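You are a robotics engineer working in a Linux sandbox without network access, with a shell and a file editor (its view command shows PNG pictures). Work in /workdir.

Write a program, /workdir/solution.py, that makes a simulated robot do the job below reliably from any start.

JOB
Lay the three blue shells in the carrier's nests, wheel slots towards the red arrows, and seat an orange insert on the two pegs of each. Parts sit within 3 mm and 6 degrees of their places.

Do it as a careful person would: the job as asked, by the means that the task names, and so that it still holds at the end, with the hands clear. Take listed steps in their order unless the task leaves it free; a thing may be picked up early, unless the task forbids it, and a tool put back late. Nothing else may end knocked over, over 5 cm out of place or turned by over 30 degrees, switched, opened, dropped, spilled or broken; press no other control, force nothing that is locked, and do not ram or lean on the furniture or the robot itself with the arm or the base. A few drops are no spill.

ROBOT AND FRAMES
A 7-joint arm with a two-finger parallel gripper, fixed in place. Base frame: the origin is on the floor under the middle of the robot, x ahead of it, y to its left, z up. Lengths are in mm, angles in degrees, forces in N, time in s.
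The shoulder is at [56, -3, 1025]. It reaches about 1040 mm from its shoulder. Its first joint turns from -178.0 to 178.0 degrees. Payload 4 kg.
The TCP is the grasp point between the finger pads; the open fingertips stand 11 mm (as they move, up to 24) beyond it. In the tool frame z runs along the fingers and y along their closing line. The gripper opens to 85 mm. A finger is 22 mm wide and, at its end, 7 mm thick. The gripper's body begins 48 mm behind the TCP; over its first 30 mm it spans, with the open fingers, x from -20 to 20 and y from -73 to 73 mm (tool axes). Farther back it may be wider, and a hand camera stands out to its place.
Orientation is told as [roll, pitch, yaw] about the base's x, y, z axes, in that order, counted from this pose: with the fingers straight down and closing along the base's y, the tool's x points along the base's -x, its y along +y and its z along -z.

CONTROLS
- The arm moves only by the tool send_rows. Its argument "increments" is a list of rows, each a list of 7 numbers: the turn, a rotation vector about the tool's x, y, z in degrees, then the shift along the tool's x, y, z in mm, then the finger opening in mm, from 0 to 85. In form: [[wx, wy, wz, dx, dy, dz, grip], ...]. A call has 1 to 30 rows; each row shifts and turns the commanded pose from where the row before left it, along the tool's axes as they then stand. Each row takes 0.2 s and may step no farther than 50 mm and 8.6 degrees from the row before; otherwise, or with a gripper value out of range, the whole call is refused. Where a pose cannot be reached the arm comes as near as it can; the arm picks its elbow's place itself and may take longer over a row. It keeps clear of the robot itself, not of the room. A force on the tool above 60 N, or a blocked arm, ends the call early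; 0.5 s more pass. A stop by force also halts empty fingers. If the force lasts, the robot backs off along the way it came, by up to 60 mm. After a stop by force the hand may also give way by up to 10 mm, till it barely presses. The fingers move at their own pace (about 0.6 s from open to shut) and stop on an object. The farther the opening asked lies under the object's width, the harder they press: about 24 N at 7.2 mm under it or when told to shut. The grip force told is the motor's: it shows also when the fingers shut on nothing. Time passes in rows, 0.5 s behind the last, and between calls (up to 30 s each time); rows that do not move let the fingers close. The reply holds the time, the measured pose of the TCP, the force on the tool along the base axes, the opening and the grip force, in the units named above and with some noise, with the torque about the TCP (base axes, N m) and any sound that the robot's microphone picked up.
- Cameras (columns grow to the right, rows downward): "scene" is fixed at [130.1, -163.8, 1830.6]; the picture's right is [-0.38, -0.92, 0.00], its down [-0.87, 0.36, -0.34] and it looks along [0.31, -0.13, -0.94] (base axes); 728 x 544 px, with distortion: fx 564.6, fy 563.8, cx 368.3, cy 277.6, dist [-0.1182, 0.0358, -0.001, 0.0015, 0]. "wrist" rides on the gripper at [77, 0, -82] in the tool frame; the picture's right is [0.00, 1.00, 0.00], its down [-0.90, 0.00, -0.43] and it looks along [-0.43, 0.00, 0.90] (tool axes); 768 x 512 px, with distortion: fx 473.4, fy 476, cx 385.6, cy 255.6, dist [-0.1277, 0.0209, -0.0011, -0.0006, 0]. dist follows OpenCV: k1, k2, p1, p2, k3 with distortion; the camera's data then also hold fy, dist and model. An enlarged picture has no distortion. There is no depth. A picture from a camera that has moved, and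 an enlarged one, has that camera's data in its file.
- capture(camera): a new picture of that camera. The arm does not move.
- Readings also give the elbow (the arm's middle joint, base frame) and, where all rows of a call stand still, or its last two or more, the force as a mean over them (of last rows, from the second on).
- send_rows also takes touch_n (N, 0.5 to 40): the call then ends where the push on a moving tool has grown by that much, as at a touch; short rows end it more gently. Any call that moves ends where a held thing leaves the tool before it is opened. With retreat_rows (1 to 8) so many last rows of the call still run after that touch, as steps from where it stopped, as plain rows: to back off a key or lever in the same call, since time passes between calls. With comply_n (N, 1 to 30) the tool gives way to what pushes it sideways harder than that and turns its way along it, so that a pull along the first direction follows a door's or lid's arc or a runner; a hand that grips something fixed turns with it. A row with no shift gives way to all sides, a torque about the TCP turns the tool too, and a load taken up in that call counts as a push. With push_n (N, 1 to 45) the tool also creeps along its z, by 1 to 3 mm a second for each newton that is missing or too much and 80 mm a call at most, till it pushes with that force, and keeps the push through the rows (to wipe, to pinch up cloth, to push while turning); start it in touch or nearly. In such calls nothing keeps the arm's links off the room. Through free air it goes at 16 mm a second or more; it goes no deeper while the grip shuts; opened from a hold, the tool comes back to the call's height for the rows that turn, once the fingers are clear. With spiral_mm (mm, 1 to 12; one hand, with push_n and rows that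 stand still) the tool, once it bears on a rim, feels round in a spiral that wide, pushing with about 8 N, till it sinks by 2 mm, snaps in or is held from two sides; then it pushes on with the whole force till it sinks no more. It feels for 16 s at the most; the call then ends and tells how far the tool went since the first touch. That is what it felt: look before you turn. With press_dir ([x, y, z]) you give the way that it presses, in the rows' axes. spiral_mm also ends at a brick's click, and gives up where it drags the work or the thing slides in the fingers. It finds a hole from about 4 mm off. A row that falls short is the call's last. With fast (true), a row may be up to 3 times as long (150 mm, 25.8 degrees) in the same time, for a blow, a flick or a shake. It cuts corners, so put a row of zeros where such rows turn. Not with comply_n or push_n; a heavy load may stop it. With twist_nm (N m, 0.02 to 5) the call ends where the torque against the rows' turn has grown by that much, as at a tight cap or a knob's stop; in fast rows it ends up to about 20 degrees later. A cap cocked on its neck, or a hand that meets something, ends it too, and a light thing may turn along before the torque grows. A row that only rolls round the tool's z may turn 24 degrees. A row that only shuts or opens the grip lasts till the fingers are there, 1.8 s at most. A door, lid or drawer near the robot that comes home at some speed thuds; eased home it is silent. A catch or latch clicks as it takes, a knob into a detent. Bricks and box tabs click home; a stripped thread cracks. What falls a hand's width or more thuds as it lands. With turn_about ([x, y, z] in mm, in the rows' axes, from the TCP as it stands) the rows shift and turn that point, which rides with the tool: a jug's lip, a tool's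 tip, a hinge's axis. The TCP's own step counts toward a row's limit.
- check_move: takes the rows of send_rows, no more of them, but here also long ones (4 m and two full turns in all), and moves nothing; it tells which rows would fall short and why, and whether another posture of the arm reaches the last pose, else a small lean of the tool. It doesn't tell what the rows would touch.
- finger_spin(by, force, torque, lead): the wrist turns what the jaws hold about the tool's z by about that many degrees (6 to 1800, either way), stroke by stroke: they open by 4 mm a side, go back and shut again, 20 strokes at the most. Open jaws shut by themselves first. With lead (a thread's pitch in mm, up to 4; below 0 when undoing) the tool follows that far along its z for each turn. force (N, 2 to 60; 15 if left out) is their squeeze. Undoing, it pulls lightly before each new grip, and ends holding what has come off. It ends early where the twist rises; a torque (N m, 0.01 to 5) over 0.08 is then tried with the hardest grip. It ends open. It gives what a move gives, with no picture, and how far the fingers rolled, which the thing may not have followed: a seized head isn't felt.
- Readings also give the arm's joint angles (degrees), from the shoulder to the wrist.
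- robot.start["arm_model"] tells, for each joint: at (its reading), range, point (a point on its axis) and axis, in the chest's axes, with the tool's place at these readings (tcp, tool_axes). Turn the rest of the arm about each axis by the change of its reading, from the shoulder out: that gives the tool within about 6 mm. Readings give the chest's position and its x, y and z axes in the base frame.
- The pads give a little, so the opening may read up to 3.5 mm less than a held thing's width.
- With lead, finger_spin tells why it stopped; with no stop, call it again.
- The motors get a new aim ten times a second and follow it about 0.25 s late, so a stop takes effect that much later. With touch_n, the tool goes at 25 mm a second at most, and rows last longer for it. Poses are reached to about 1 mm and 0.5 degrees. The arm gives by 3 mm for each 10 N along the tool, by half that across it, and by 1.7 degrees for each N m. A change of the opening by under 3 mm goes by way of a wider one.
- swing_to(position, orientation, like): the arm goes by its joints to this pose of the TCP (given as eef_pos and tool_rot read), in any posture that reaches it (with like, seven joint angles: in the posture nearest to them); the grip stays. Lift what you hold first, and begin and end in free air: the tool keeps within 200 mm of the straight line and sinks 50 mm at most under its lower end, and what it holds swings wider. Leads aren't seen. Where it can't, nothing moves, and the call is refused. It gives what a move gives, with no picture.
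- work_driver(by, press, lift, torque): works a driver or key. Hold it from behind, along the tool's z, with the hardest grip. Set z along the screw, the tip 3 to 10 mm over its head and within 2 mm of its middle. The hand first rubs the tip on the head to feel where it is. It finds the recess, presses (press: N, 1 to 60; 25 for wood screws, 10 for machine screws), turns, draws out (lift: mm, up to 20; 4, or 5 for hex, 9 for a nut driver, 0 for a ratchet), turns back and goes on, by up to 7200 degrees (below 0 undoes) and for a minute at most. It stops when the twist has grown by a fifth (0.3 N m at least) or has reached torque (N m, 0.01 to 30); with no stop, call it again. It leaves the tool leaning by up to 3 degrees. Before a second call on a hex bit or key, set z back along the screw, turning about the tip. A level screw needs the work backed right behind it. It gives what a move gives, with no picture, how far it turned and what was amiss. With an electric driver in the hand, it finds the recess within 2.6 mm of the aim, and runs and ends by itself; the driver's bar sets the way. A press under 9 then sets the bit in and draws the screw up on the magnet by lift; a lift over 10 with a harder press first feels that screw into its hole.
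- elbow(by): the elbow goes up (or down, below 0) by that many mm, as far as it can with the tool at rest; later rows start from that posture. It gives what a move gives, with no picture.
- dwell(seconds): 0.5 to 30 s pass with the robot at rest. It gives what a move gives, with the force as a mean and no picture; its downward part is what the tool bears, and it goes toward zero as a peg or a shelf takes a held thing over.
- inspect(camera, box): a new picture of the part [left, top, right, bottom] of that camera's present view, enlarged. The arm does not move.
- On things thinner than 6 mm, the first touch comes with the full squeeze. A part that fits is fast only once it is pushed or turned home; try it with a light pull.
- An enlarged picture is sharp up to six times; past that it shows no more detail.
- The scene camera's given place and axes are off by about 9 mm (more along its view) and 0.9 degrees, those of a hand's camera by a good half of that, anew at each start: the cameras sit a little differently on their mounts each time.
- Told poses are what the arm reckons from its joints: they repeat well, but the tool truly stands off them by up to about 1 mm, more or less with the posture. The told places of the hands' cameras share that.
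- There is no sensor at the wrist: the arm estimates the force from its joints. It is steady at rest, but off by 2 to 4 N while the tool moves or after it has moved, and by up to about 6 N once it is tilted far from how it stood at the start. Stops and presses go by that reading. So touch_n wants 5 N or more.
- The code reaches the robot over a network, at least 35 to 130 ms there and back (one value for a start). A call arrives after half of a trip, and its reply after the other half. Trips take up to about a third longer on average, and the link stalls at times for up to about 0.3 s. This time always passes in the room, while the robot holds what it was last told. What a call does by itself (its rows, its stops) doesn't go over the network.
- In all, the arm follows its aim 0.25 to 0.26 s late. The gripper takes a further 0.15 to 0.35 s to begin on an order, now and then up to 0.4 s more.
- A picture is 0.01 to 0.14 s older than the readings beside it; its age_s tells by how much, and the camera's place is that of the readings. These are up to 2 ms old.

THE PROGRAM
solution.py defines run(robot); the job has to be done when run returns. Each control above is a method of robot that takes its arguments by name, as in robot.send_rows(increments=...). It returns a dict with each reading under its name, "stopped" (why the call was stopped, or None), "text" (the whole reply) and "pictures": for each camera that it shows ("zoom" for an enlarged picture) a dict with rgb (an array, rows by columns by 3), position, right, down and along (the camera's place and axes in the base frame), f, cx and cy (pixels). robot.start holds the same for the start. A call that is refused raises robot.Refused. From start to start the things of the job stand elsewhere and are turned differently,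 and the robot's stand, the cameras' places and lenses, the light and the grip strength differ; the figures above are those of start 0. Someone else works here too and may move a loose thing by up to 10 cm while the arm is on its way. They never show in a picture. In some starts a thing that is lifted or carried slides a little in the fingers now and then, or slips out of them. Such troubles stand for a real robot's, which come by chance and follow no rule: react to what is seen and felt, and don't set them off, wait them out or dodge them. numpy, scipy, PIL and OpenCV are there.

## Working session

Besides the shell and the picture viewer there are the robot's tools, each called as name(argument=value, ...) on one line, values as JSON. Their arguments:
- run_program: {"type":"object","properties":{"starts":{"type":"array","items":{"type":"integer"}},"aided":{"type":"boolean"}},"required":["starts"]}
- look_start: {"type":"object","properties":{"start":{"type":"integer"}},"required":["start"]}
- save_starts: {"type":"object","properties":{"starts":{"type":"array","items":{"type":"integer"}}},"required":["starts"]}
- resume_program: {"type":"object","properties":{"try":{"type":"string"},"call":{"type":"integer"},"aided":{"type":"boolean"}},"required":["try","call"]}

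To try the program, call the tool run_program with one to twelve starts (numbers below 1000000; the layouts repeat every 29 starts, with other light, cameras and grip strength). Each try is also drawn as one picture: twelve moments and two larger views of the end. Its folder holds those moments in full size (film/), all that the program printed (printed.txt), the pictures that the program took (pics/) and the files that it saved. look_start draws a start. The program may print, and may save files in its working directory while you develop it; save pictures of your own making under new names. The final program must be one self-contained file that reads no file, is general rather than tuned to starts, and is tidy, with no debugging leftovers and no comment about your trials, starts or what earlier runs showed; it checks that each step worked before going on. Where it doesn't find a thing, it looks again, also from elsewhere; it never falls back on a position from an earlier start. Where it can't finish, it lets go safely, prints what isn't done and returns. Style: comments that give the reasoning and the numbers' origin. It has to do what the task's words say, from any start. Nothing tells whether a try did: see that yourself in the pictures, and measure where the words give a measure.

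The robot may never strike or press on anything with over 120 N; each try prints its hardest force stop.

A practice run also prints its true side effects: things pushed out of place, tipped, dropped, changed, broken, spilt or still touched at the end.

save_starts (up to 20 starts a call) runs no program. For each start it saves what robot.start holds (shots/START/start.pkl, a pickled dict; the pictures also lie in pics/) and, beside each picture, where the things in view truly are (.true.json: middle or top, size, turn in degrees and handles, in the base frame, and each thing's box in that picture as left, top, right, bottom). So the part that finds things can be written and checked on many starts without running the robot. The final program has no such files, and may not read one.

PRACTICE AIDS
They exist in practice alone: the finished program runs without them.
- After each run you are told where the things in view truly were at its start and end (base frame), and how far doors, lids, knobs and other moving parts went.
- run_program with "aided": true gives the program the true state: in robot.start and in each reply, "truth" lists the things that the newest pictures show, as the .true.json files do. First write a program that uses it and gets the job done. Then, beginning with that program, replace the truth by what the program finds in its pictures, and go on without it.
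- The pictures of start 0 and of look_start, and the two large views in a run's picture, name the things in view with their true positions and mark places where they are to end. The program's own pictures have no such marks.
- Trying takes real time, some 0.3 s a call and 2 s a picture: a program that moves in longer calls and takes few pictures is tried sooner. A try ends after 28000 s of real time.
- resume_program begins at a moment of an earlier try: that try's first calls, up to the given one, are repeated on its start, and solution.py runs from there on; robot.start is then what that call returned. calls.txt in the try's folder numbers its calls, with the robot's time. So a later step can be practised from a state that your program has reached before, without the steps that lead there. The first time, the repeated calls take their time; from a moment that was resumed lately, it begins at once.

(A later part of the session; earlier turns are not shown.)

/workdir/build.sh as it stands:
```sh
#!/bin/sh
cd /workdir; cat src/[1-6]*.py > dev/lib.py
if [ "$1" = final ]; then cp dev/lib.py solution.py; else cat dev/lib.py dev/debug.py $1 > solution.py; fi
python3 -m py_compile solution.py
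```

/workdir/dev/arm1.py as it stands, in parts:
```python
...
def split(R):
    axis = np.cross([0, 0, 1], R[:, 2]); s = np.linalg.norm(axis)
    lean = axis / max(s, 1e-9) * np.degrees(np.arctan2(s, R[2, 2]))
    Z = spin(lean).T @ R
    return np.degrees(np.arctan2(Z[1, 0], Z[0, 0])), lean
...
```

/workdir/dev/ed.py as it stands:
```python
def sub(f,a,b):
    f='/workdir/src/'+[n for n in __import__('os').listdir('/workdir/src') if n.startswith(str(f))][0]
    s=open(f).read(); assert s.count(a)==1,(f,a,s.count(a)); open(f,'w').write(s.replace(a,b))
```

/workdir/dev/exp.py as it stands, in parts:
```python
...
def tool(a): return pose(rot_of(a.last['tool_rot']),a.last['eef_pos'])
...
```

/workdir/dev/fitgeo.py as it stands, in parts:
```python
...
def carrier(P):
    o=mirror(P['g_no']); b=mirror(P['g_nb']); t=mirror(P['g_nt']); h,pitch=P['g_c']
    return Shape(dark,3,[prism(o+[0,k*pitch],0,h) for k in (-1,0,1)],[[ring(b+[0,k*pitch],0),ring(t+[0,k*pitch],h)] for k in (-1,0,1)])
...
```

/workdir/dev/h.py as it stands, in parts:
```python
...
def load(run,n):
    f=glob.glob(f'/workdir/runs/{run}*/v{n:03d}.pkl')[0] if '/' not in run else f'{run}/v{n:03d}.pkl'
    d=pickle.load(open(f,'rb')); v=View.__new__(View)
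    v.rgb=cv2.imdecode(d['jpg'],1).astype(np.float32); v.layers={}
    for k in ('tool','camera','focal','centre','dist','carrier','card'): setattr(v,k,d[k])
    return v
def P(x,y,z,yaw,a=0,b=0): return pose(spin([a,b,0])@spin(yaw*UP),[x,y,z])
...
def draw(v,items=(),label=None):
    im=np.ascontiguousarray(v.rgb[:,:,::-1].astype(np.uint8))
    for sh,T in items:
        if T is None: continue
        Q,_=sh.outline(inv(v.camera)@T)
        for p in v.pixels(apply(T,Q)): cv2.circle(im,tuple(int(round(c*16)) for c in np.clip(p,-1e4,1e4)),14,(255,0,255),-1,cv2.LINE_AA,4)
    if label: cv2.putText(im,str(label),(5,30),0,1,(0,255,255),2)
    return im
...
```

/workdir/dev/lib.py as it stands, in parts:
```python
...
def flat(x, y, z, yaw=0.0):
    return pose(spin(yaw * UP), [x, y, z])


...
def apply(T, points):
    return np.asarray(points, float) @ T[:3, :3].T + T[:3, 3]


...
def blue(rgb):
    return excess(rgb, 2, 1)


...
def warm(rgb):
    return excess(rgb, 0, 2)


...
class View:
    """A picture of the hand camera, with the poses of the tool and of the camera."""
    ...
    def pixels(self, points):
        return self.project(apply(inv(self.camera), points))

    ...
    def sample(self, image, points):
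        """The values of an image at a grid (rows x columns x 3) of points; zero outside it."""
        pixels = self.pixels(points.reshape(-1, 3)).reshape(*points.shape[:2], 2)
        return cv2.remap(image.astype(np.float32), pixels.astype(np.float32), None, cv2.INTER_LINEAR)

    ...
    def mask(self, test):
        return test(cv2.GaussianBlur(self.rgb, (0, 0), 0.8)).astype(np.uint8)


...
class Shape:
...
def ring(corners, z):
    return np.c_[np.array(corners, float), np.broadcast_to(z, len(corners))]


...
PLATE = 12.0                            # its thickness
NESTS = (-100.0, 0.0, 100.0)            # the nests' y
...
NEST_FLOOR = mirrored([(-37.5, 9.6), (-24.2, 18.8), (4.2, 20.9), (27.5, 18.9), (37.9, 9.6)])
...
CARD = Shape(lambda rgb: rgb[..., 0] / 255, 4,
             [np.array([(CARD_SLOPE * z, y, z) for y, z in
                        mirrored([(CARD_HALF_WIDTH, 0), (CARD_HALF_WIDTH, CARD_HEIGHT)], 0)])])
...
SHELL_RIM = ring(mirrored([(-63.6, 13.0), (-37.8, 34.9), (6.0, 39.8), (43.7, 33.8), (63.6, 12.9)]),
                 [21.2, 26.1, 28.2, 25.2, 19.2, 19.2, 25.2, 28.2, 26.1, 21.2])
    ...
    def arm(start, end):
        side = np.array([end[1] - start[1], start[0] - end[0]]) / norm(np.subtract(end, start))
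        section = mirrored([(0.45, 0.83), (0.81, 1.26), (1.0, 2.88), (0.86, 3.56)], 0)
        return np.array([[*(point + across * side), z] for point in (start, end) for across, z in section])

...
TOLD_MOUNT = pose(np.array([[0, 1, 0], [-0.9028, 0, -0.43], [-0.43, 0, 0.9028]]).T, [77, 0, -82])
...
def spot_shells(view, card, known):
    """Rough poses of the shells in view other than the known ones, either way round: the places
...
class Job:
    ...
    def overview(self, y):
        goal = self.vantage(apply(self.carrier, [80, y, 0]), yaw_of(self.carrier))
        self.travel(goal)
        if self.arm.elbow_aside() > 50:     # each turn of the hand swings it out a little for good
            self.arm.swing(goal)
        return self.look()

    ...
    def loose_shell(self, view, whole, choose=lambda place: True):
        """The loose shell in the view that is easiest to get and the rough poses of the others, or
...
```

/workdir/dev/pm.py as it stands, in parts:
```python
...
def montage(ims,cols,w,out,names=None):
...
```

View /tmp/a.png

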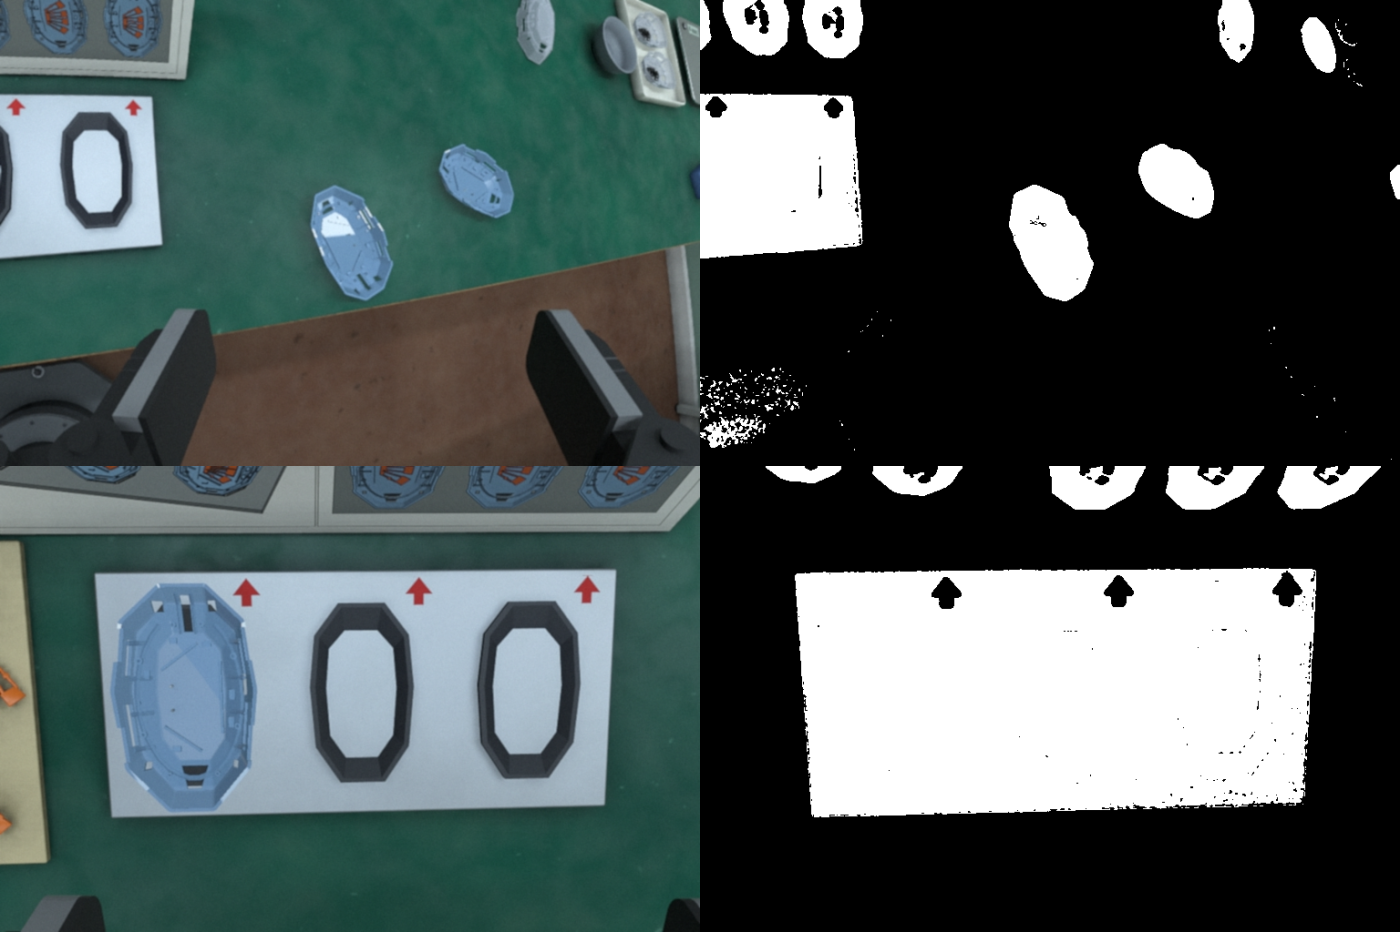

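```bash
cd /workdir; cat dev/debug.py; cat src/3_models.py; ls runs | wc -l; ls shots | wc -l
```

```text
# ==== development logging
import sys as _sys, pickle as _pk, functools as _ft
_log=open('log.txt','w'); _J=[None]
def _sh(T):
    if T is None: return None
    if isinstance(T,np.ndarray) and T.shape==(4,4):
        C=_J[0].carrier if _J[0] is not None and _J[0].carrier is not None else np.eye(4); T=inv(C)@T
        if T[2,2]<0: T=T@pose(DOWN,[0,0,0])
        y,l=yaw_and_lean(T[:3,:3]); return '(%.1f %.1f %.1f y%.1f t%.1f,%.1f)'%(*T[:3,3],y,l[0],l[1])
    if isinstance(T,np.ndarray): return str(T.round(1).tolist())
    if isinstance(T,(tuple,list)): return '['+' '.join(str(_sh(t)) for t in T)+']'
    if isinstance(T,float): return '%.2f'%T
    if isinstance(T,View): return 'v%s'%getattr(T,'n','')
    if isinstance(T,Shape): return [k for k,v in globals().items() if v is T][0]
    if isinstance(T,(Job,Arm)) or 'dict_values' in str(type(T)): return ''
    if callable(T): return ''
    return T
def _p(*a): print(*a,file=_log,flush=True)
def _wrap(o,n,pre=False,state=False):
    f=getattr(o,n)
    @_ft.wraps(f)
    def g(*a,**k):
        if pre: _p('>>',n,*map(_sh,a))
        try: r=f(*a,**k)
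        except Trouble as e:
            if not hasattr(e,'seen'): e.seen=1; _p('!!',n,e)
            raise
        if state:
            A=a[0]; R=A.reply; _p('     ',n,*map(_sh,a[1:] if n!='send' else []),k or '','->',_sh(r) if not isinstance(r,str) else r[:90],_sh(A.tool),'op',R['opening'],'F',R['ft_force'],'t',R['time'],np.round(R['joint angles']).astype(int).tolist())
        elif not pre and not (n=='locate' and _sys._getframe(1).f_code.co_name in ('fitted','<genexpr>','fit_shell')): _p('   ',n,*map(_sh,a[:3]),'->',_sh(r))
        return r
    setattr(o,n,g)
class _G:
    def __getattr__(s,n): return globals()[n]
    def __setattr__(s,n,v): globals()[n]=v
for _n in ('locate','fit_insert','spot_shells','spot_carrier','fit_shell'): _wrap(_G(),_n)
for _n in ('move','feel','grip','swing'): _wrap(Arm,_n,state=True)
for _n in ('find_carrier','shell_round','lay_shell','fetch_shell','insert_round','handle_insert','lay_flat','lay_over','turn_over','seat','check','recover','put_down','take','bring_insert'):
    if hasattr(Job,_n): _wrap(Job,_n,pre=True)
_wrap(Job,'free_spot')
_send=Arm.send
def _send2(s,steps,**k):
    r=_send(s,steps,**k)
    if 'push_n' in k: _p('      push',k,_sh(s.tool),s.reply['ft_force'],r,[l for l in s.reply['text'].split('\n') if 'went' in l])
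    return r
Arm.send=_send2
_solve=solve
def solve(a,b,c):
    x,h=_solve(a,b,c)
    if len(b)>6: _p('    cal',x.round(2).tolist(),np.round(h,2).tolist())
    return x,h
_N=[0]
for _n in ('look','zoom'):
    def _mk(f):
        def g(s,*a):
            v=f(s,*a); _N[0]+=1; v.n=_N[0]
            _pk.dump(dict(jpg=cv2.imencode('.png',v.rgb.astype(np.uint8))[1],tool=v.tool,camera=v.camera,focal=v.focal,centre=v.centre,dist=v.dist,carrier=s.carrier,card=s.card),open('v%03d.pkl'%v.n,'wb')); return v
        return g
    setattr(Job,_n,_mk(getattr(Job,_n)))
_init=Job.__init__
def _init2(s,r): _init(s,r); _J[0]=s
Job.__init__=_init2
# ------------------------------------------------------------------------------------ the parts
# The dimensions below are those of the parts themselves, measured in enlarged pictures from all
# sides. Each part has its origin in the middle of its underside, and z up.

def mirrored(half, axis=1):
    other = np.array(half, float)[::-1]
    other[:, axis] *= -1
    return np.vstack([half, other])


def ring(corners, z):
    return np.c_[np.array(corners, float), np.broadcast_to(z, len(corners))]


def prism(corners, bottom, top):
    return np.vstack([ring(corners, bottom), ring(corners, top)])


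def circle(x, y, radius, sides=12):
    angles = np.arange(sides) * 2 * np.pi / sides
    return np.c_[x + radius * np.cos(angles), y + radius * np.sin(angles)]


# The carrier: origin on top of the plate in the middle nest, x towards the arrows.
PLATE = 12.0                            # its thickness
NESTS = (-100.0, 0.0, 100.0)            # the nests' y
ARROW = np.array([59.4, -35.0, 0.0])    # the middle of a nest's arrow, from that nest
NEST_OUTSIDE = mirrored([(-51.9, 13.3), (-30.3, 27.8), (5.1, 30.6), (35.2, 27.6), (53.6, 13.5)])
NEST_TOP = mirrored([(-49.5, 11.5), (-28.5, 25.1), (5.0, 27.6), (33.5, 25.0), (51.3, 11.5)])
NEST_FLOOR = mirrored([(-37.5, 9.6), (-24.2, 18.8), (4.2, 20.9), (27.5, 18.9), (37.9, 9.6)])
RINGS = Shape(dark, 3, [prism(NEST_OUTSIDE + [0, y], 0, 5.5) for y in NESTS],
              [[ring(NEST_FLOOR + [0, y], 0), ring(NEST_TOP + [0, y], 5.5)] for y in NESTS])

# The instruction card, an A3 sheet that leans back behind the carrier: origin in the middle of
# its foot, x away from the robot. It is the one tall thing near the work.
CARD_HALF_WIDTH, CARD_HEIGHT, CARD_SLOPE = 210.0, 283.0, 0.319
CARD = Shape(lambda rgb: rgb[..., 0] / 255, 4,
             [np.array([(CARD_SLOPE * z, y, z) for y, z in
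                        mirrored([(CARD_HALF_WIDTH, 0), (CARD_HALF_WIDTH, CARD_HEIGHT)], 0)])])

# The shell, open side up: x towards the wheel slot.
SHELL_RIM = ring(mirrored([(-63.6, 13.0), (-37.8, 34.9), (6.0, 39.8), (43.7, 33.8), (63.6, 12.9)]),
                 [21.2, 26.1, 28.2, 25.2, 19.2, 19.2, 25.2, 28.2, 26.1, 21.2])
SHELL_WIDTH, SHELL_LENGTH = 79.6, 127.2
SHELL_FLOOR = 2.0


def shell_shape():
    base = ring(mirrored([(-38.0, 9.5), (-24.5, 18.6), (4.0, 20.6), (28.0, 18.9), (38.0, 9.5)]), 0)
    bilge = ring(mirrored([(-55.5, 12.6), (-32.9, 29.8), (5.1, 32.7), (37.1, 29.4), (55.7, 14.1)]), 10.5)
    # The rim has two notches a side, 2.6 deep: the body ends there, and the rest stands on it.
    notch = SHELL_RIM + (bilge - SHELL_RIM) * 2.6 / (SHELL_RIM[:, 2:] - 10.5)

    def crest(side, start, end):
        wall = np.array([edge[side] + (edge[(side + 1) % 10] - edge[side]) * part
                         for edge in (notch, SHELL_RIM) for part in (start, end)])
        return np.vstack([wall, wall * [0.96, 0.95, 1]])

    half = [crest(0, 0, 1), crest(1, 0, 0.09), crest(1, 0.53, 1), crest(2, 0, 0.43),
            crest(2, 0.9, 1), crest(3, 0, 1)]
    return Shape(shell_tone, 2, [np.vstack([base, bilge, notch]), crest(4, 0, 1), crest(9, 0, 1), *half,
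                                 *(part * [1, -1, 1] for part in half)])


SHELL = shell_shape()
# The narrow wheel slot and the wide window at the tail tell the two ends apart.
OPENINGS = Shape(shell_tone, 1, [], [[ring(mirrored([(38.5, 2.4), (56.0, 2.4)]), [2, 11, 11, 2])],
                                     [ring(mirrored([(-54.0, 5.0), (-39.0, 7.3)]), [11, 2, 2, 11])]])
PEG_PLACES = ((-7.0, 11.0), (7.0, 11.0))
PEG_TOP = 7.4
PEGS = Shape(warm, 0.3, [np.vstack([ring(circle(x, y, radius), z) for radius, z in
                                    ((0.75, 2.5), (0.75, 6.7), (0.65, 7.05), (0.4, 7.3), (0.1, PEG_TOP))])
                         for x, y in PEG_PLACES])

# The insert: four keys on thin arms, fanning out from a spine at +y that has the two holes.
# Seated, it lies on the shell's floor, with the same middle and the same axes.
INSERT_WIDTH, INSERT_LENGTH = 27.8, 55.3


def insert_shape():
    def arm(start, end):
        side = np.array([end[1] - start[1], start[0] - end[0]]) / norm(np.subtract(end, start))
        section = mirrored([(0.45, 0.83), (0.81, 1.26), (1.0, 2.88), (0.86, 3.56)], 0)
        return np.array([[*(point + across * side), z] for point in (start, end) for across, z in section])

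    half = [prism([(0.94, -13.82), (12.43, -13.02), (10.35, -5.67), (0.87, -5.84)], 0.3, 3.5),
            prism([(18.91, -12.72), (27.64, -5.94), (21.9, -0.44), (14.08, -5.99)], 0.3, 3.5),
            prism(circle(17.39, 5.32, 1.81, 8), 0.86, 3.5),
            arm((1.68, 9.5), (2.36, -6.5)), arm((5.57, 9.5), (8.85, -6.5)),
            arm((8.41, 10), (15.61, -5.3)), arm((11.87, 12), (22.97, -1.5))]
    spine = prism(mirrored([(11.75, 13.94), (13.66, 11.56), (8.53, 9.85), (4.06, 8.99)], 0), 0.3, 3.45)
    solids = [spine, *half, *(part * [-1, 1, 1] for part in half)]
    for x, y, z in (solid.T for solid in solids):       # it stands 1 high, and thins towards its edges
        z[:] = 1 + z * (1 - 0.4 * (x / 28) ** 2 - 0.08 * (y / 14) ** 2 + 0.09 * y / 14)
    # Its edges fall by 0.08 or more; those of a scorch mark, of much the same colour, by 0.015.
    return Shape(orange, 0.7, solids, least=0.06, sharp=0.03, spread=1)


INSERT = insert_shape()
OVER = nudge([0, 0, 4.5, 0, 180, 0])    # turns it end over end, so that it fills the same outline
STANDING = 75.0     # tilted by more, it may stay on its edge: that is 3.5 thick and 14 from its middle

# The ends of the open fingers, in the tool's frame: 22 wide, 7 thick, with bevelled corners.
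# They are grey, so they are told from white by brightness and from the mat by its green.
FINGERS = Shape(lambda rgb: (2 * rgb[..., 0] - 3 * rgb[..., 1]) / 255, 1,
                [np.array([(x, side * y, z) for y in (42.4, 49.0)
                           for x, z in mirrored([(10.9, -14), (10.9, 8.3), (7.9, 11.3)], 0)])
                 for side in (-1, 1)])


84
31
```

```bash
cd /workdir; cat src/4_arm.py; ls shots | tr '\n' ' '; ls shots/0 shots/0/pics; cat shots/25/pics/*scene*.true.json | head -c 2500
```

```text
# ------------------------------------------------------------------------------------ the arm

OPEN = 85.0
WRIST = 309.5       # from the wrist's centre to the TCP, by the arm's model
STRETCH = 715.0     # shoulder to wrist is 735 with the elbow straight; keep 20 in hand


def fingertips(opening):
    """How far the fingertips stand beyond the TCP: they swing on an arc as they shut."""
    return np.interp(opening, [0, 10, 20, 30, 40, 55, 70, 85],
                     [23.8, 24.4, 24.3, 23.6, 22.5, 20.0, 16.4, 11.0])


def hand_corners(opening):
    """The outermost points of fingers, knuckles, camera and wrist, in the tool's frame."""
    knuckle = np.interp(opening, [0, 38, OPEN], [63, 63, 73])
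    boxes = [(-11, 11, opening / 2 + 7, [fingertips(opening)]), (-20, 20, knuckle, [-48, -78]),
             (60, 95, 22, [-65, -100]), (-46, 80, 46, np.linspace(-150, -WRIST - 50, 6))]
    return np.array([(x, y, z) for back, front, half, heights in boxes
                     for x in (back, front) for y in (-half, half) for z in heights])


class Arm:
    """Moves along straight lines. Each move is reckoned from the measured pose, so that errors
    do not add up and a stop needs no bookkeeping."""

    def __init__(self, robot):
        self.robot, self.fingers = robot, OPEN
        self.note(robot.start)
        self.shoulder = np.array([*robot.start["arm_model"]["point"][0][:2],
                                  robot.start["chest position"][2]])

    def note(self, reply):
        axes = Rotation.from_euler("xyz", reply["tool_rot"], degrees=True).as_matrix() @ DOWN
        self.reply, self.tool, self.opening = reply, pose(axes, reply["eef_pos"]), reply["opening"]

    def wrist(self, T):
        """Where the wrist is, from the shoulder, with the tool at T."""
        return apply(T, [0, 0, -WRIST]) - self.shoulder

    def reaches(self, T):
        return 280 < norm(self.wrist(T)) < STRETCH      # the elbow folds no farther than to 245

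    def twist(self, T):
        """The last joint's angle for this pose with the elbow up. It stops at 175 either way."""
        return wrap(yaw_and_lean(T[:3, :3] @ DOWN)[0] - bearing(self.wrist(T)) - 180)

    def line(self, goal, step=40):
        """Poses from here to the goal, turning the way round that the last joint allows."""
        (yaw, lean), (end_yaw, end_lean) = (yaw_and_lean(T[:3, :3] @ DOWN) for T in (self.tool, goal))
        joint = self.reply["joint angles"][6]
        turn = wrap(end_yaw - yaw)
        twist = (joint + wrap(self.twist(self.tool) - joint) + turn
                 - wrap(bearing(self.wrist(goal)) - bearing(self.wrist(self.tool))))
        if abs(twist) > 190:            # the elbow can swing out to make up for some 15 degrees
            turn -= 360 * np.sign(twist)
        shift = goal[:3, 3] - self.tool[:3, 3]
        # At more than 7 degrees a row the last joint lags, and the elbow is swung out to help.
        count = int(max(norm(shift) / step, (abs(turn) + norm(end_lean - lean)) / 7)) + 1
        return [hand(self.tool[:3, 3] + t * shift, yaw + t * turn, lean + t * (end_lean - lean))
                for t in np.linspace(0, 1, count + 1)]

    def send(self, steps, **feel):
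        """Send rows (turn and shift); gives the reason if they were stopped."""
        for first in range(0, len(steps), 30):
            rows = [[*map(float, step), float(self.fingers)] for step in steps[first:first + 30]]
            self.note(self.robot.send_rows(increments=rows, **feel))
            if self.reply["stopped"]:
                return self.reply["stopped"]
        return None

    def go(self, goal, step, **feel):
        way = self.line(goal, step)
        moves = [inv(a) @ b for a, b in zip(way, way[1:])]
        steps = [[*Rotation.from_matrix(D[:3, :3]).as_rotvec(degrees=True), *D[:3, 3]] for D in moves]
        return self.send(steps + [[0] * 6], **feel)     # the still row lets the arm catch up

    def move(self, goal, step=40, within=2.0):
        """Go through free air to the goal, and correct up to twice till it is within so many mm."""
        for _ in range(3):
            stopped = self.go(goal, step)
            if stopped:
                raise Trouble(f"the arm was stopped: {stopped}")
            if near(self.tool, goal, within, 1):
                break
        if not near(self.tool, goal, 4, 3):
            raise Trouble("the arm did not reach its goal")

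    def swing(self, goal):
        """Go to the goal by the joints, into the posture that has the elbow up."""
        angles = Rotation.from_matrix(goal[:3, :3] @ DOWN).as_euler("xyz", degrees=True)
        like = [float(bearing(self.wrist(goal))), 10, 0, 85, 0, 75, float(self.twist(goal))]
        reply = self.robot.swing_to(position=goal[:3, 3].tolist(), orientation=angles.tolist(), like=like)
        self.note(reply)

    def elbow_aside(self):
        """How far the elbow is from the upright plane through shoulder and wrist."""
        plane = flat(*self.shoulder, bearing(self.wrist(self.tool)))
        return abs(apply(inv(plane), self.reply["elbow"])[1])

    def feel(self, goal, step=5):
        """Go slowly towards the goal till something is touched; gives how much of the way is left.
        6 N is just above what the force estimate drifts by while the arm moves."""
        self.go(goal, step, touch_n=6)
        return gap(self.tool, goal)[0]

    def grip(self, opening):
        self.fingers = opening
        self.send([[0] * 6])
        return self.opening


0 1 10 11 12 13 14 15 16 17 18 19 2 20 21 22 23 24 25 26 27 28 3 4 5 6 63 7 75 8 9 shots/0:
pics
start.pkl

shots/0/pics:
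000_scene.json
000_scene.png
000_scene.true.json
000_wrist.json
000_wrist.png
000_wrist.true.json
{"time_s": 0.0, "things": [{"name": "blue mouse shell", "centre": [418.0, -468.0, 774.0], "size": [128.0, 80.0, 28.0], "yaw": -158.0, "tilt": 0, "foot_top_z": [760.0, 788.0], "box": [369, 340, 419, 390]}, {"name": "orange button insert", "centre": [438.0, 110.0, 780.0], "size": [56.0, 28.0, 4.0], "yaw": -88.0, "tilt": 0, "foot_top_z": [778.0, 782.0], "box": [261, 198, 277, 210]}, {"name": "blue mouse shell", "centre": [578.0, -412.0, 774.0], "size": [128.0, 80.0, 28.0], "yaw": -171.0, "tilt": 0, "foot_top_z": [760.0, 788.0], "box": [418, 292, 467, 333]}, {"name": "orange button insert", "centre": [515.0, 97.0, 778.0], "size": [56.0, 28.0, 4.0], "yaw": -94.0, "tilt": 27, "foot_top_z": [762.0, 794.0], "box": [292, 186, 306, 204]}, {"name": "blue mouse shell", "centre": [480.0, -667.0, 774.0], "size": [128.0, 80.0, 28.0], "yaw": 62.0, "tilt": 0, "foot_top_z": [760.0, 788.0], "box": [461, 392, 507, 453]}, {"name": "orange button insert", "centre": [562.0, 110.0, 780.0], "size": [56.0, 28.0, 4.0], "yaw": -89.0, "tilt": 0, "foot_top_z": [778.0, 782.0], "box": [304, 180, 320, 192]}, {"name": "leaflet", "centre": [677.0, -100.0, 902.0], "size": [420.0, 155.0, 283.0], "yaw": -90.0, "tilt": 0, "foot_top_z": [760.0, 1043.0], "box": [325, 77, 475, 285]}, {"name": "shell carrier", "centre": [505.0, -125.0, 769.0], "size": [304.0, 144.0, 18.0], "yaw": -90.0, "tilt": 0, "foot_top_z": [760.0, 777.0], "box": [285, 203, 405, 305]}, {"name": "scorched mouse shell", "centre": [680.0, 200.0, 774.0], "size": [128.0, 80.0, 28.0], "yaw": 62.0, "tilt": 0, "foot_top_z": [760.0, 788.0], "box": [318, 139, 340, 168]}, {"name": "mouse shell", "centre": [809.0, -142.0, 782.0], "size": [128.0, 80.0, 28.0],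 "yaw": 62.0, "tilt": 168, "foot_top_z": [752.0, 811.0], "box": [450, 197, 465, 223]}, {"name": "new scroll wheel", "centre": [506.0, 320.0, 781.0], "size": [22.0, 19.0, 22.0], "yaw": -90.0, "tilt": 13, "foot_top_z": [768.0, 794.0], "box": [253, 147, 260, 156]}]}
```

```bash
cd /workdir/dev; cat > t15.py <<'E'
from h import *
def plate_pts(C):
    pts=np.array([(x,y,0) for x in np.arange(-65,40,5) for y in (-148,-144,-140,-55,-50,-45,45,50,55,140,144,148)]).reshape(1,-1,3)
    return apply(C,pts[0])[None]
def col(v,P):
    px=v.pixels(P[0]); ok=np.all((px>2)&(px<np.array(v.rgb.shape[1::-1])-2),1)
    if ok.sum()<10: return None
    return np.median(v.sample(v.rgb,P)[0][ok],0)
def bw(c): return '%3d b%+.3f w%+.3f'%(c.max(),blue(c),warm(c)) if c is not None else ' '*19
seen=set()
for d in sorted(glob.glob('/workdir/runs/*'),reverse=True):
    st=d.split('start')[-1]
    if st in seen or not os.path.exists(d+'/log.txt') or not os.path.exists(d+'/v012.pkl'): continue
    L=open(d+'/log.txt').read()
    m=re.findall(r'fit_shell v(\d+) .* -> \((\S+) (\S+) (\S+) y(\S+) ',L)
    if not m: continue
    try:
        C=load(d,7).carrier
        if C is None: continue
    except Exception as e: continue
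    seen.add(st)
    n,x,y,z,yaw=m[0]; v=load(d,int(n)); S=C@flat(*map(float,(x,y,z,yaw)))
    sc=np.median(v.sample(v.rgb,apply(S,[SHELL_RIM*0.8,SHELL_RIM*0.9])).reshape(-1,3),0)
    cs=[col(load(d,k),plate_pts(C)) for k in (2,3,4,6,7)]
    print('%-14s'%d.split('/')[-1],' | '.join(bw(c) for c in cs),' S:',bw(sc),' rel b%+.3f w%+.3f'%(blue(sc)-blue(cs[0]),warm(sc)-warm(cs[0])))
E
python3 t15.py
```

```text
030_start1132  186 b+0.007 w-0.018 | 162 b+0.009 w-0.024 | 187 b+0.008 w-0.019 | 219 b+0.007 w-0.019 | 202 b+0.009 w-0.020  S: 147 b+0.087 w-0.192  rel b+0.079 w-0.174
030_start1131  252 b+0.003 w-0.005 | 248 b+0.010 w-0.011 | 215 b+0.011 w-0.016 | 224 b+0.018 w-0.021 | 232 b+0.010 w-0.011  S: 147 b+0.097 w-0.196  rel b+0.094 w-0.190
030_start1130  207 b-0.007 w+0.002 | 166 b-0.007 w+0.001 | 195 b-0.010 w+0.004 | 206 b-0.007 w+0.002 | 212 b-0.009 w+0.004  S: 131 b+0.075 w-0.174  rel b+0.083 w-0.176
030_start1129  221 b+0.002 w-0.002 | 190 b+0.001 w-0.001 | 207 b+0.004 w-0.003 | 247 b+0.004 w-0.003 | 186 b+0.002 w-0.001  S: 153 b+0.082 w-0.174  rel b+0.081 w-0.171
030_start1128  214 b+0.021 w-0.043 | 193 b+0.024 w-0.044 | 192 b+0.021 w-0.044 | 223 b+0.022 w-0.044 | 199 b+0.022 w-0.042  S: 125 b+0.106 w-0.223  rel b+0.085 w-0.180
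030_start1127  207 b+0.033 w-0.081 | 162 b+0.033 w-0.084 | 181 b+0.033 w-0.078 | 197 b+0.033 w-0.080 | 206 b+0.034 w-0.083  S: 158 b+0.113 w-0.261  rel b+0.080 w-0.179
030_start1126  195 b-0.007 w+0.002 | 131 b-0.011 w+0.005 | 160 b-0.012 w+0.005 | 195 b-0.007 w+0.001 | 191 b-0.008 w+0.001  S: 104 b+0.060 w-0.173  rel b+0.067 w-0.175
030_start1125  245 b+0.005 w+0.003 | 220 b+0.005 w+0.003 | 180 b+0.007 w+0.003 | 175 b+0.008 w+0.001 | 224 b+0.006 w+0.003  S: 143 b+0.084 w-0.165  rel b+0.079 w-0.168
030_start1124  213 b+0.038 w-0.068 | 176 b+0.038 w-0.069 | 188 b+0.037 w-0.066 | 212 b+0.039 w-0.068 | 194 b+0.039 w-0.067  S: 140 b+0.123 w-0.246  rel b+0.086 w-0.178
030_start1123  219 b+0.006 w-0.016 | 243 b+0.002 w-0.012 | 185 b+0.000 w-0.014 | 204 b+0.000 w-0.009 | 227 b+0.002 w-0.011  S: 165 b+0.074 w-0.179  rel b+0.068 w-0.164
029_start86    239 b+0.027 w-0.061 | 187 b+0.032 w-0.064 | 203 b+0.030 w-0.064 | 200 b+0.027 w-0.061 | 221 b+0.026 w-0.060  S: 162 b+0.108 w-0.222  rel b+0.080 w-0.161
029_start85    194 b-0.002 w+0.008 | 211 b-0.003 w+0.008 | 163 b-0.004 w+0.006 | 196 b-0.003 w+0.007 | 212 b-0.003 w+0.008  S: 135 b+0.078 w-0.166  rel b+0.080 w-0.174
029_start84    206 b+0.007 w-0.008 | 155 b+0.003 w-0.009 | 153 b+0.005 w-0.004 | 194 b+0.005 w-0.007 | 198 b+0.008 w-0.008  S: 131 b+0.077 w-0.180  rel b+0.070 w-0.171
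029_start121   236 b-0.031 w+0.059 | 236 b-0.029 w+0.057 | 184 b-0.033 w+0.061 | 202 b-0.029 w+0.056 | 253 b-0.029 w+0.048  S: 129 b+0.033 w-0.095  rel b+0.064 w-0.155
028_start83    202 b+0.003 w-0.009 | 202 b+0.005 w-0.008 | 175 b+0.001 w-0.007 | 201 b+0.005 w-0.010 | 210 b+0.004 w-0.011  S: 135 b+0.084 w-0.188  rel b+0.081 w-0.179
028_start81    206 b+0.003 w-0.009 | 252 b+0.001 w-0.007 | 187 b+0.002 w-0.008 | 242 b+0.009 w-0.014 | 245 b+0.004 w-0.010  S: 138 b+0.078 w-0.173  rel b+0.075 w-0.164
027_start82    243 b+0.018 w-0.027 | 182 b+0.017 w-0.028 | 187 b+0.014 w-0.023 | 254 b+0.004 w-0.012 | 199 b+0.016 w-0.027  S: 129 b+0.088 w-0.200  rel b+0.069 w-0.173
026_start80    238 b-0.004 w+0.015 | 197 b-0.004 w+0.014 | 202 b-0.003 w+0.013 | 224 b-0.005 w+0.015 | 239 b-0.004 w+0.015  S: 154 b+0.075 w-0.151  rel b+0.079 w-0.166
026_start79    238 b-0.001 w+0.002 | 187 b-0.002 w+0.003 | 175 b+0.001 w-0.003 | 217 b-0.003 w+0.003 | 234 b-0.002 w+0.001  S: 159 b+0.067 w-0.164  rel b+0.069 w-0.166Traceback (most recent call last):
  File "/workdir/dev/t15.py", line 25, in <module>
    print('%-14s'%d.split('/')[-1],' | '.join(bw(c) for c in cs),' S:',bw(sc),' rel b%+.3f w%+.3f'%(blue(sc)-blue(cs[0]),warm(sc)-warm(cs[0])))
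                                                                                                             ~~~~^^^^^^^
  File "/workdir/dev/lib.py", line 125, in blue
    return excess(rgb, 2, 1)
  File "/workdir/dev/lib.py", line 112, in excess
    return (rgb[..., a] - rgb[..., b]) / (rgb[..., a] + rgb[..., b] + 30)
            ~~~^^^^^^^^
TypeError: 'NoneType' object is not subscriptable
```

```bash
cd /workdir/dev; sed -i "s/    print('%-14s'/    if cs[0] is not None: print('%-14s'/" t15.py; python3 t15.py | tail -n +19
```

```text
026_start79    238 b-0.001 w+0.002 | 187 b-0.002 w+0.003 | 175 b+0.001 w-0.003 | 217 b-0.003 w+0.003 | 234 b-0.002 w+0.001  S: 159 b+0.067 w-0.164  rel b+0.069 w-0.166
021_start78    199 b+0.006 w-0.018 | 146 b+0.004 w-0.013 | 165 b+0.004 w-0.015 | 184 b+0.006 w-0.017 | 199 b+0.005 w-0.017  S: 134 b+0.073 w-0.169  rel b+0.067 w-0.151
021_start77    200 b+0.007 w-0.017 | 161 b+0.003 w-0.014 | 191 b+0.007 w-0.017 | 216 b+0.006 w-0.016 | 202 b+0.007 w-0.017  S: 143 b+0.091 w-0.189  rel b+0.084 w-0.172
021_start76    241 b+0.019 w-0.025 | 236 b+0.019 w-0.024 | 195 b+0.026 w-0.037 | 228 b+0.026 w-0.039 | 253 b+0.019 w-0.024  S: 148 b+0.095 w-0.200  rel b+0.076 w-0.176
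021_start75    211 b-0.028 w+0.042 | 231 b-0.025 w+0.036 | 189 b-0.031 w+0.043 | 215 b-0.027 w+0.038 | 210 b-0.025 w+0.036  S: 130 b+0.053 w-0.140  rel b+0.080 w-0.182
021_start74    211 b+0.008 w-0.012 | 227 b+0.004 w-0.003 | 192 b+0.010 w-0.013 | 231 b+0.006 w-0.005 | 241 b+0.005 w-0.003  S: 159 b+0.090 w-0.187  rel b+0.082 w-0.175
021_start67    218 b+0.001 w-0.012 | 236 b+0.000 w-0.010 | 185 b-0.007 w-0.002 | 185 b-0.006 w-0.005 | 217 b-0.000 w-0.010  S: 124 b+0.075 w-0.175  rel b+0.074 w-0.163
021_start66    246 b+0.015 w-0.026 | 245 b+0.012 w-0.024 | 197 b+0.012 w-0.023 | 233 b+0.011 w-0.025 | 242 b+0.011 w-0.024  S: 167 b+0.087 w-0.196  rel b+0.071 w-0.170
021_start61    190 b+0.003 w-0.001 | 234 b+0.002 w+0.001 | 190 b+0.002 w-0.001 | 201 b+0.004 w-0.002 | 236 b+0.003 w+0.002  S: 151 b+0.084 w-0.182  rel b+0.082 w-0.181
020_start70    254 b+0.004 w-0.010 | 242 b+0.024 w-0.035 | 192 b+0.024 w-0.033 | 254 b+0.002 w-0.004 | 252 b+0.020 w-0.028  S: 185 b+0.101 w-0.202  rel b+0.097 w-0.191
020_start69    192 b+0.004 w-0.021 | 213 b+0.004 w-0.020 | 192 b+0.001 w-0.018 | 205 b+0.005 w-0.020 | 207 b+0.005 w-0.020  S: 128 b+0.086 w-0.197  rel b+0.083 w-0.176
019_start73    236 b+0.007 w-0.009 | 187 b+0.012 w-0.015 | 198 b+0.010 w-0.015 | 233 b+0.008 w-0.009 | 201 b+0.012 w-0.014  S: 156 b+0.068 w-0.160  rel b+0.061 w-0.152
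019_start71    211 b+0.011 w-0.015 | 188 b+0.012 w-0.018 | 176 b+0.013 w-0.022 | 233 b+0.010 w-0.014 | 211 b+0.014 w-0.017  S: 144 b+0.093 w-0.195  rel b+0.082 w-0.181
018_start65    185 b+0.005 w-0.015 | 167 b+0.002 w-0.006 | 181 b+0.004 w-0.014 | 186 b+0.003 w-0.013 | 174 b+0.006 w-0.017  S: 141 b+0.081 w-0.175  rel b+0.076 w-0.159
018_start0     251 b-0.017 w+0.018 | 232 b-0.017 w+0.016 | 173 b-0.022 w+0.018 | 195 b-0.019 w+0.013 | 237 b-0.018 w+0.017  S: 139 b+0.058 w-0.154  rel b+0.075 w-0.173
016_start60    229 b+0.017 w-0.043 | 254 b+0.002 w-0.029 | 213 b+0.016 w-0.044 | 253 b+0.004 w-0.034 | 254 b+0.004 w-0.031  S: 165 b+0.095 w-0.210  rel b+0.078 w-0.167
016_start59    241 b+0.030 w-0.048 | 254 b+0.021 w-0.036 | 200 b+0.032 w-0.050 | 212 b+0.029 w-0.048 | 244 b+0.026 w-0.042  S: 193 b+0.101 w-0.211  rel b+0.071 w-0.163
015_start43    228 b+0.012 w-0.033 | 252 b+0.009 w-0.026 | 196 b+0.011 w-0.033 | 215 b+0.011 w-0.028 | 253 b+0.006 w-0.024  S: 172 b+0.083 w-0.196  rel b+0.071 w-0.163
015_start33    247 b-0.009 w+0.013 | 254 b-0.000 w+0.001 | 217 b-0.010 w+0.018 | 239 b-0.014 w+0.024 | 254 b-0.000 w+0.000  S: 188 b+0.060 w-0.145  rel b+0.069 w-0.159
```

```bash
cd /workdir; cp -r src dev/src_v5; cd dev; cat > e1.py <<'E'
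from ed import sub
sub(2,'''    """Shells read blue 0.05 to 0.11 and warm under -0.1; white under blue light reads up to 0.03
    and -0.05. In glare a shell's blue and green are both cut off, and only its red still tells."""
    tinted = (blue(rgb) > 0.02) & (blue(rgb) < 0.2) & (warm(rgb) < -0.075)''','''    """Shells read blue 0.06 to 0.09 and warm about -0.17, where white reads zero. In glare a
    shell's blue and green are both cut off, and only its red still tells."""
    tinted = (blue(rgb) > 0.025) & (blue(rgb) < 0.2) & (warm(rgb) < -0.08)''')
sub(2,'''    """A picture of the hand camera, with the poses of the tool and of the camera."""

    def __init__(self, picture, tool, mount):
        self.rgb = picture["rgb"].astype(np.float32)''','''    """A picture of the hand camera, in true colours, with the poses of the tool and of the camera."""

    def __init__(self, picture, tool, mount, gains):
        self.rgb = np.minimum(picture["rgb"] * gains, 255).astype(np.float32)''')
sub(5,'''def on_bench(view, mask, card):''','''def white_balance(views, carrier):
    """Gains for red, green and blue that make the carrier's plate white, by the view in which it is
    least washed out. The light's cast can be half as strong as the shells' own blue."""
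    floors = np.array([apply(carrier, ring(0.7 * NEST_FLOOR + [0, y], 0)) for y in NESTS])
    white = min((np.median(view.sample(view.rgb, floors), (0, 1)) for view in views), key=max)
    return white.max() / white


def on_bench(view, mask, card):''')
sub(6,'''        self.mount, self.carrier, self.card, self.bench = TOLD_MOUNT, None, None, None
''','''        self.mount, self.gains = TOLD_MOUNT, np.ones(3)
        self.carrier, self.card, self.bench = None, None, None
''')
sub(6,'''    def look(self):
        return View(self.robot.capture(camera="wrist")["pictures"]["wrist"], self.arm.tool, self.mount)
''','''    def view(self, reply, camera="wrist"):
        return View(reply["pictures"][camera], self.arm.tool, self.mount, self.gains)

    def look(self):
        return self.view(self.robot.capture(camera="wrist"))
''')
sub(6,'''        whole = View(self.robot.start["pictures"]["wrist"], self.arm.tool, self.mount)
''','''        whole = self.view(self.robot.start)     # only for its lens and its size
''')
sub(6,'''        reply = self.robot.inspect(camera="wrist", box=[int(edge) for edge in (*low, *high)])
        return View(reply["pictures"]["zoom"], self.arm.tool, self.mount)
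''','''        box = [int(edge) for edge in (*low, *high)]
        return self.view(self.robot.inspect(camera="wrist", box=box), "zoom")
''')
sub(6,'''        self.carrier, self.bench = carrier, carrier[2, 3] - PLATE
''','''        self.gains = white_balance(views, carrier)
        self.carrier, self.bench = carrier, carrier[2, 3] - PLATE
''')
sub(6,'''        """The shell to take next, the others near it, and an overview. One that lies astray on the
        carrier comes first, and no other is brought until the open nests are seen to be bare."""''','''        """The shell to take next, others that may cover a nest, and an overview. One that lies astray
        on the carrier comes first, and no other is brought until the open nests are seen to be bare."""''')
sub(6,'''            found = self.loose_shell(view, view)
            if found is not None:
                return *found, view''','''            found = self.loose_shell(view, view)
            if found is not None:
                return found[0], [], view''')
E
python3 e1.py; cd ..; ./build.sh; cd dev; cat > t16.py <<'E'
from h import *
seen=set(); ims=[]
for d in sorted(glob.glob('/workdir/runs/*'),reverse=True):
    st=d.split('start')[-1]
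    if st in seen or not os.path.exists(d+'/log.txt') or not os.path.exists(d+'/v012.pkl') or d.split('/')[-1]<'015': continue
    L=open(d+'/log.txt').read()
    if not L.startswith('>> find_carrier'): continue
    m=re.search(r'locate \[v(\d+)\] \[CARD\]',L)
    if not m: continue
    k=int(m.group(1)); C=load(d,k+5).carrier; card=load(d,k+5).card
    seen.add(st)
    vs=[load(d,k+i) for i in range(4)]
    mount=inv(load(d,k+5).tool)@load(d,k+5).camera
    for v in vs: v.camera=v.tool@mount
    floors = np.array([apply(C, ring(0.7 * NEST_FLOOR + [0, y], 0)) for y in NESTS])
    g=white_balance(vs,C)
    out=[]
    for n in re.findall(r'spot_shells v(\d+)',L)[:2]:
        v=load(d,int(n)); a=len(spot_shells(v,card,[])); v.rgb=np.minimum(v.rgb*g,255).astype(np.float32); v.layers={}
        out.append((a,len(spot_shells(v,card,[]))))
    print(st,g,[int(np.median(v.sample(v.rgb,floors))) for v in vs],[int((v.sample(v.rgb,floors).max(2)<60).sum()) for v in vs],out)
    if st in ('1127','121','1124'): ims+=[draw(v,label=st),np.dstack([v.mask(is_shell)*255]*3)]
montage(ims,2,600,'/tmp/a.png')
E
python3 t16.py
```

```text
1132 [1.06 1.02 1.  ] [189, 183, 190, 215] [0, 0, 0, 0] [(0, 0), (3, 3)]
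1131 [1.03 1.02 1.  ] [253, 243, 235, 235] [0, 0, 0, 0] [(0, 0), (3, 3)]
1130 [1.01 1.   1.01] [211, 181, 206, 182] [0, 0, 0, 0] [(0, 0), (3, 3)]
1129 [1.01 1.01 1.  ] [228, 214, 219, 236] [0, 0, 0, 0] [(0, 0), (3, 3)]
1128 [1.1  1.05 1.  ] [214, 215, 202, 209] [0, 0, 0, 0] [(0, 0), (3, 3)]
1127 [1.21 1.08 1.  ] [200, 171, 178, 210] [0, 0, 0, 0] [(7, 0), (6, 3)]
1126 [1.01 1.   1.01] [199, 148, 171, 179] [0, 0, 0, 0] [(0, 0), (3, 3)]
1125 [1.   1.02 1.  ] [225, 198, 213, 183] [0, 0, 0, 0] [(0, 0), (3, 3)]
1124 [1.16 1.08 1.  ] [206, 186, 187, 199] [0, 0, 0, 0] [(0, 0), (4, 3)]
1123 [1.04 1.01 1.  ] [244, 205, 191, 212] [0, 0, 0, 0] [(0, 0), (3, 3)]
92 [1.1  1.05 1.  ] [254, 197, 212, 210] [0, 0, 0, 0] [(0, 0), (3, 3)]
86 [1.14 1.06 1.  ] [229, 196, 197, 199] [0, 0, 0, 0] [(0, 0), (3, 3)]
85 [1.   1.01 1.01] [219, 181, 186, 205] [0, 0, 0, 0] [(0, 0), (3, 3)]
84 [1.01 1.02 1.  ] [217, 191, 178, 220] [0, 0, 0, 0] [(0, 0), (3, 3)]
63 [1.04 1.01 1.  ] [202, 210, 207, 202] [0, 0, 0, 0] [(0, 0), (3, 3)]
121 [1.   1.06 1.13] [229, 207, 222, 207] [0, 0, 0, 0] [(0, 0), (3, 3)]
83 [1.02 1.01 1.  ] [216, 243, 189, 238] [0, 0, 0, 0] [(0, 0), (3, 3)]
81 [1.03 1.01 1.  ] [254, 209, 224, 248] [0, 0, 0, 0] [(0, 0), (3, 3)]
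82 [1.07 1.04 1.  ] [245, 208, 213, 236] [0, 0, 0, 0] [(0, 0), (3, 3)]
80 [1.   1.02 1.03] [245, 224, 210, 221] [0, 0, 0, 0] [(0, 0), (3, 3)]
79 [1.01 1.   1.  ] [245, 211, 187, 218] [0, 0, 0, 0] [(0, 0), (3, 3)]
78 [1.04 1.02 1.  ] [206, 163, 177, 176] [0, 0, 0, 0] [(0, 0), (3, 3)]
77 [1.04 1.03 1.  ] [204, 177, 194, 199] [0, 0, 0, 0] [(0, 0), (3, 3)]
76 [1.08 1.06 1.  ] [237, 212, 209, 227] [0, 0, 0, 0] [(0, 0), (3, 3)]
75 [1.   1.03 1.09] [235, 209, 207, 223] [0, 0, 0, 0] [(0, 0), (3, 3)]
74 [1.02 1.02 1.  ] [228, 213, 207, 236] [0, 0, 0, 0] [(0, 0), (3, 3)]
67 [1.03 1.   1.01] [241, 211, 199, 196] [0, 0, 0, 0] [(1, 1), (3, 3)]
66 [1.04 1.02 1.  ] [242, 215, 212, 232] [0, 0, 0, 0] [(0, 0), (3, 3)]
61 [1.   1.01 1.  ] [240, 219, 222, 211] [0, 0, 0, 0] [(0, 0), (3, 3)]
70 [1.08 1.06 1.  ] [254, 253, 209, 247] [0, 0, 0, 0] [(0, 0), (3, 3)]
69 [1.04 1.01 1.  ] [215, 212, 203, 211] [0, 0, 0, 0] [(0, 0), (3, 3)]
68 [1.01 1.   1.01] [254, 243, 238, 221] [0, 0, 0, 0] [(0, 0), (3, 3)]
73 [1.04 1.03 1.  ] [241, 213, 208, 205] [0, 0, 0, 0] [(0, 0), (3, 3)]
71 [1.05 1.03 1.  ] [218, 218, 193, 200] [0, 0, 0, 0] [(0, 0), (3, 3)]
65 [1.02 1.   1.  ] [193, 188, 190, 186] [0, 0, 0, 0] [(0, 0), (3, 3)]
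0 [1.   1.   1.04] [236, 189, 214, 205] [0, 0, 0, 0] [(0, 0), (3, 3)]
64 [1.02 1.   1.  ] [206, 201, 218, 213] [0, 0, 0, 0] [(0, 0), (3, 3)]
60 [1.1  1.04 1.  ] [254, 230, 251, 253] [0, 0, 0, 0] [(0, 0), (3, 3)]
59 [1.1  1.06 1.  ] [252, 217, 237, 209] [0, 0, 0, 0] [(0, 0), (3, 3)]
43 [1.07 1.03 1.  ] [253, 221, 243, 221] [0, 0, 0, 0] [(0, 0), (3, 3)]
33 [1.   1.03 1.05] [254, 245, 253, 240] [0, 0, 0, 0] [(0, 0), (3, 3)]
```

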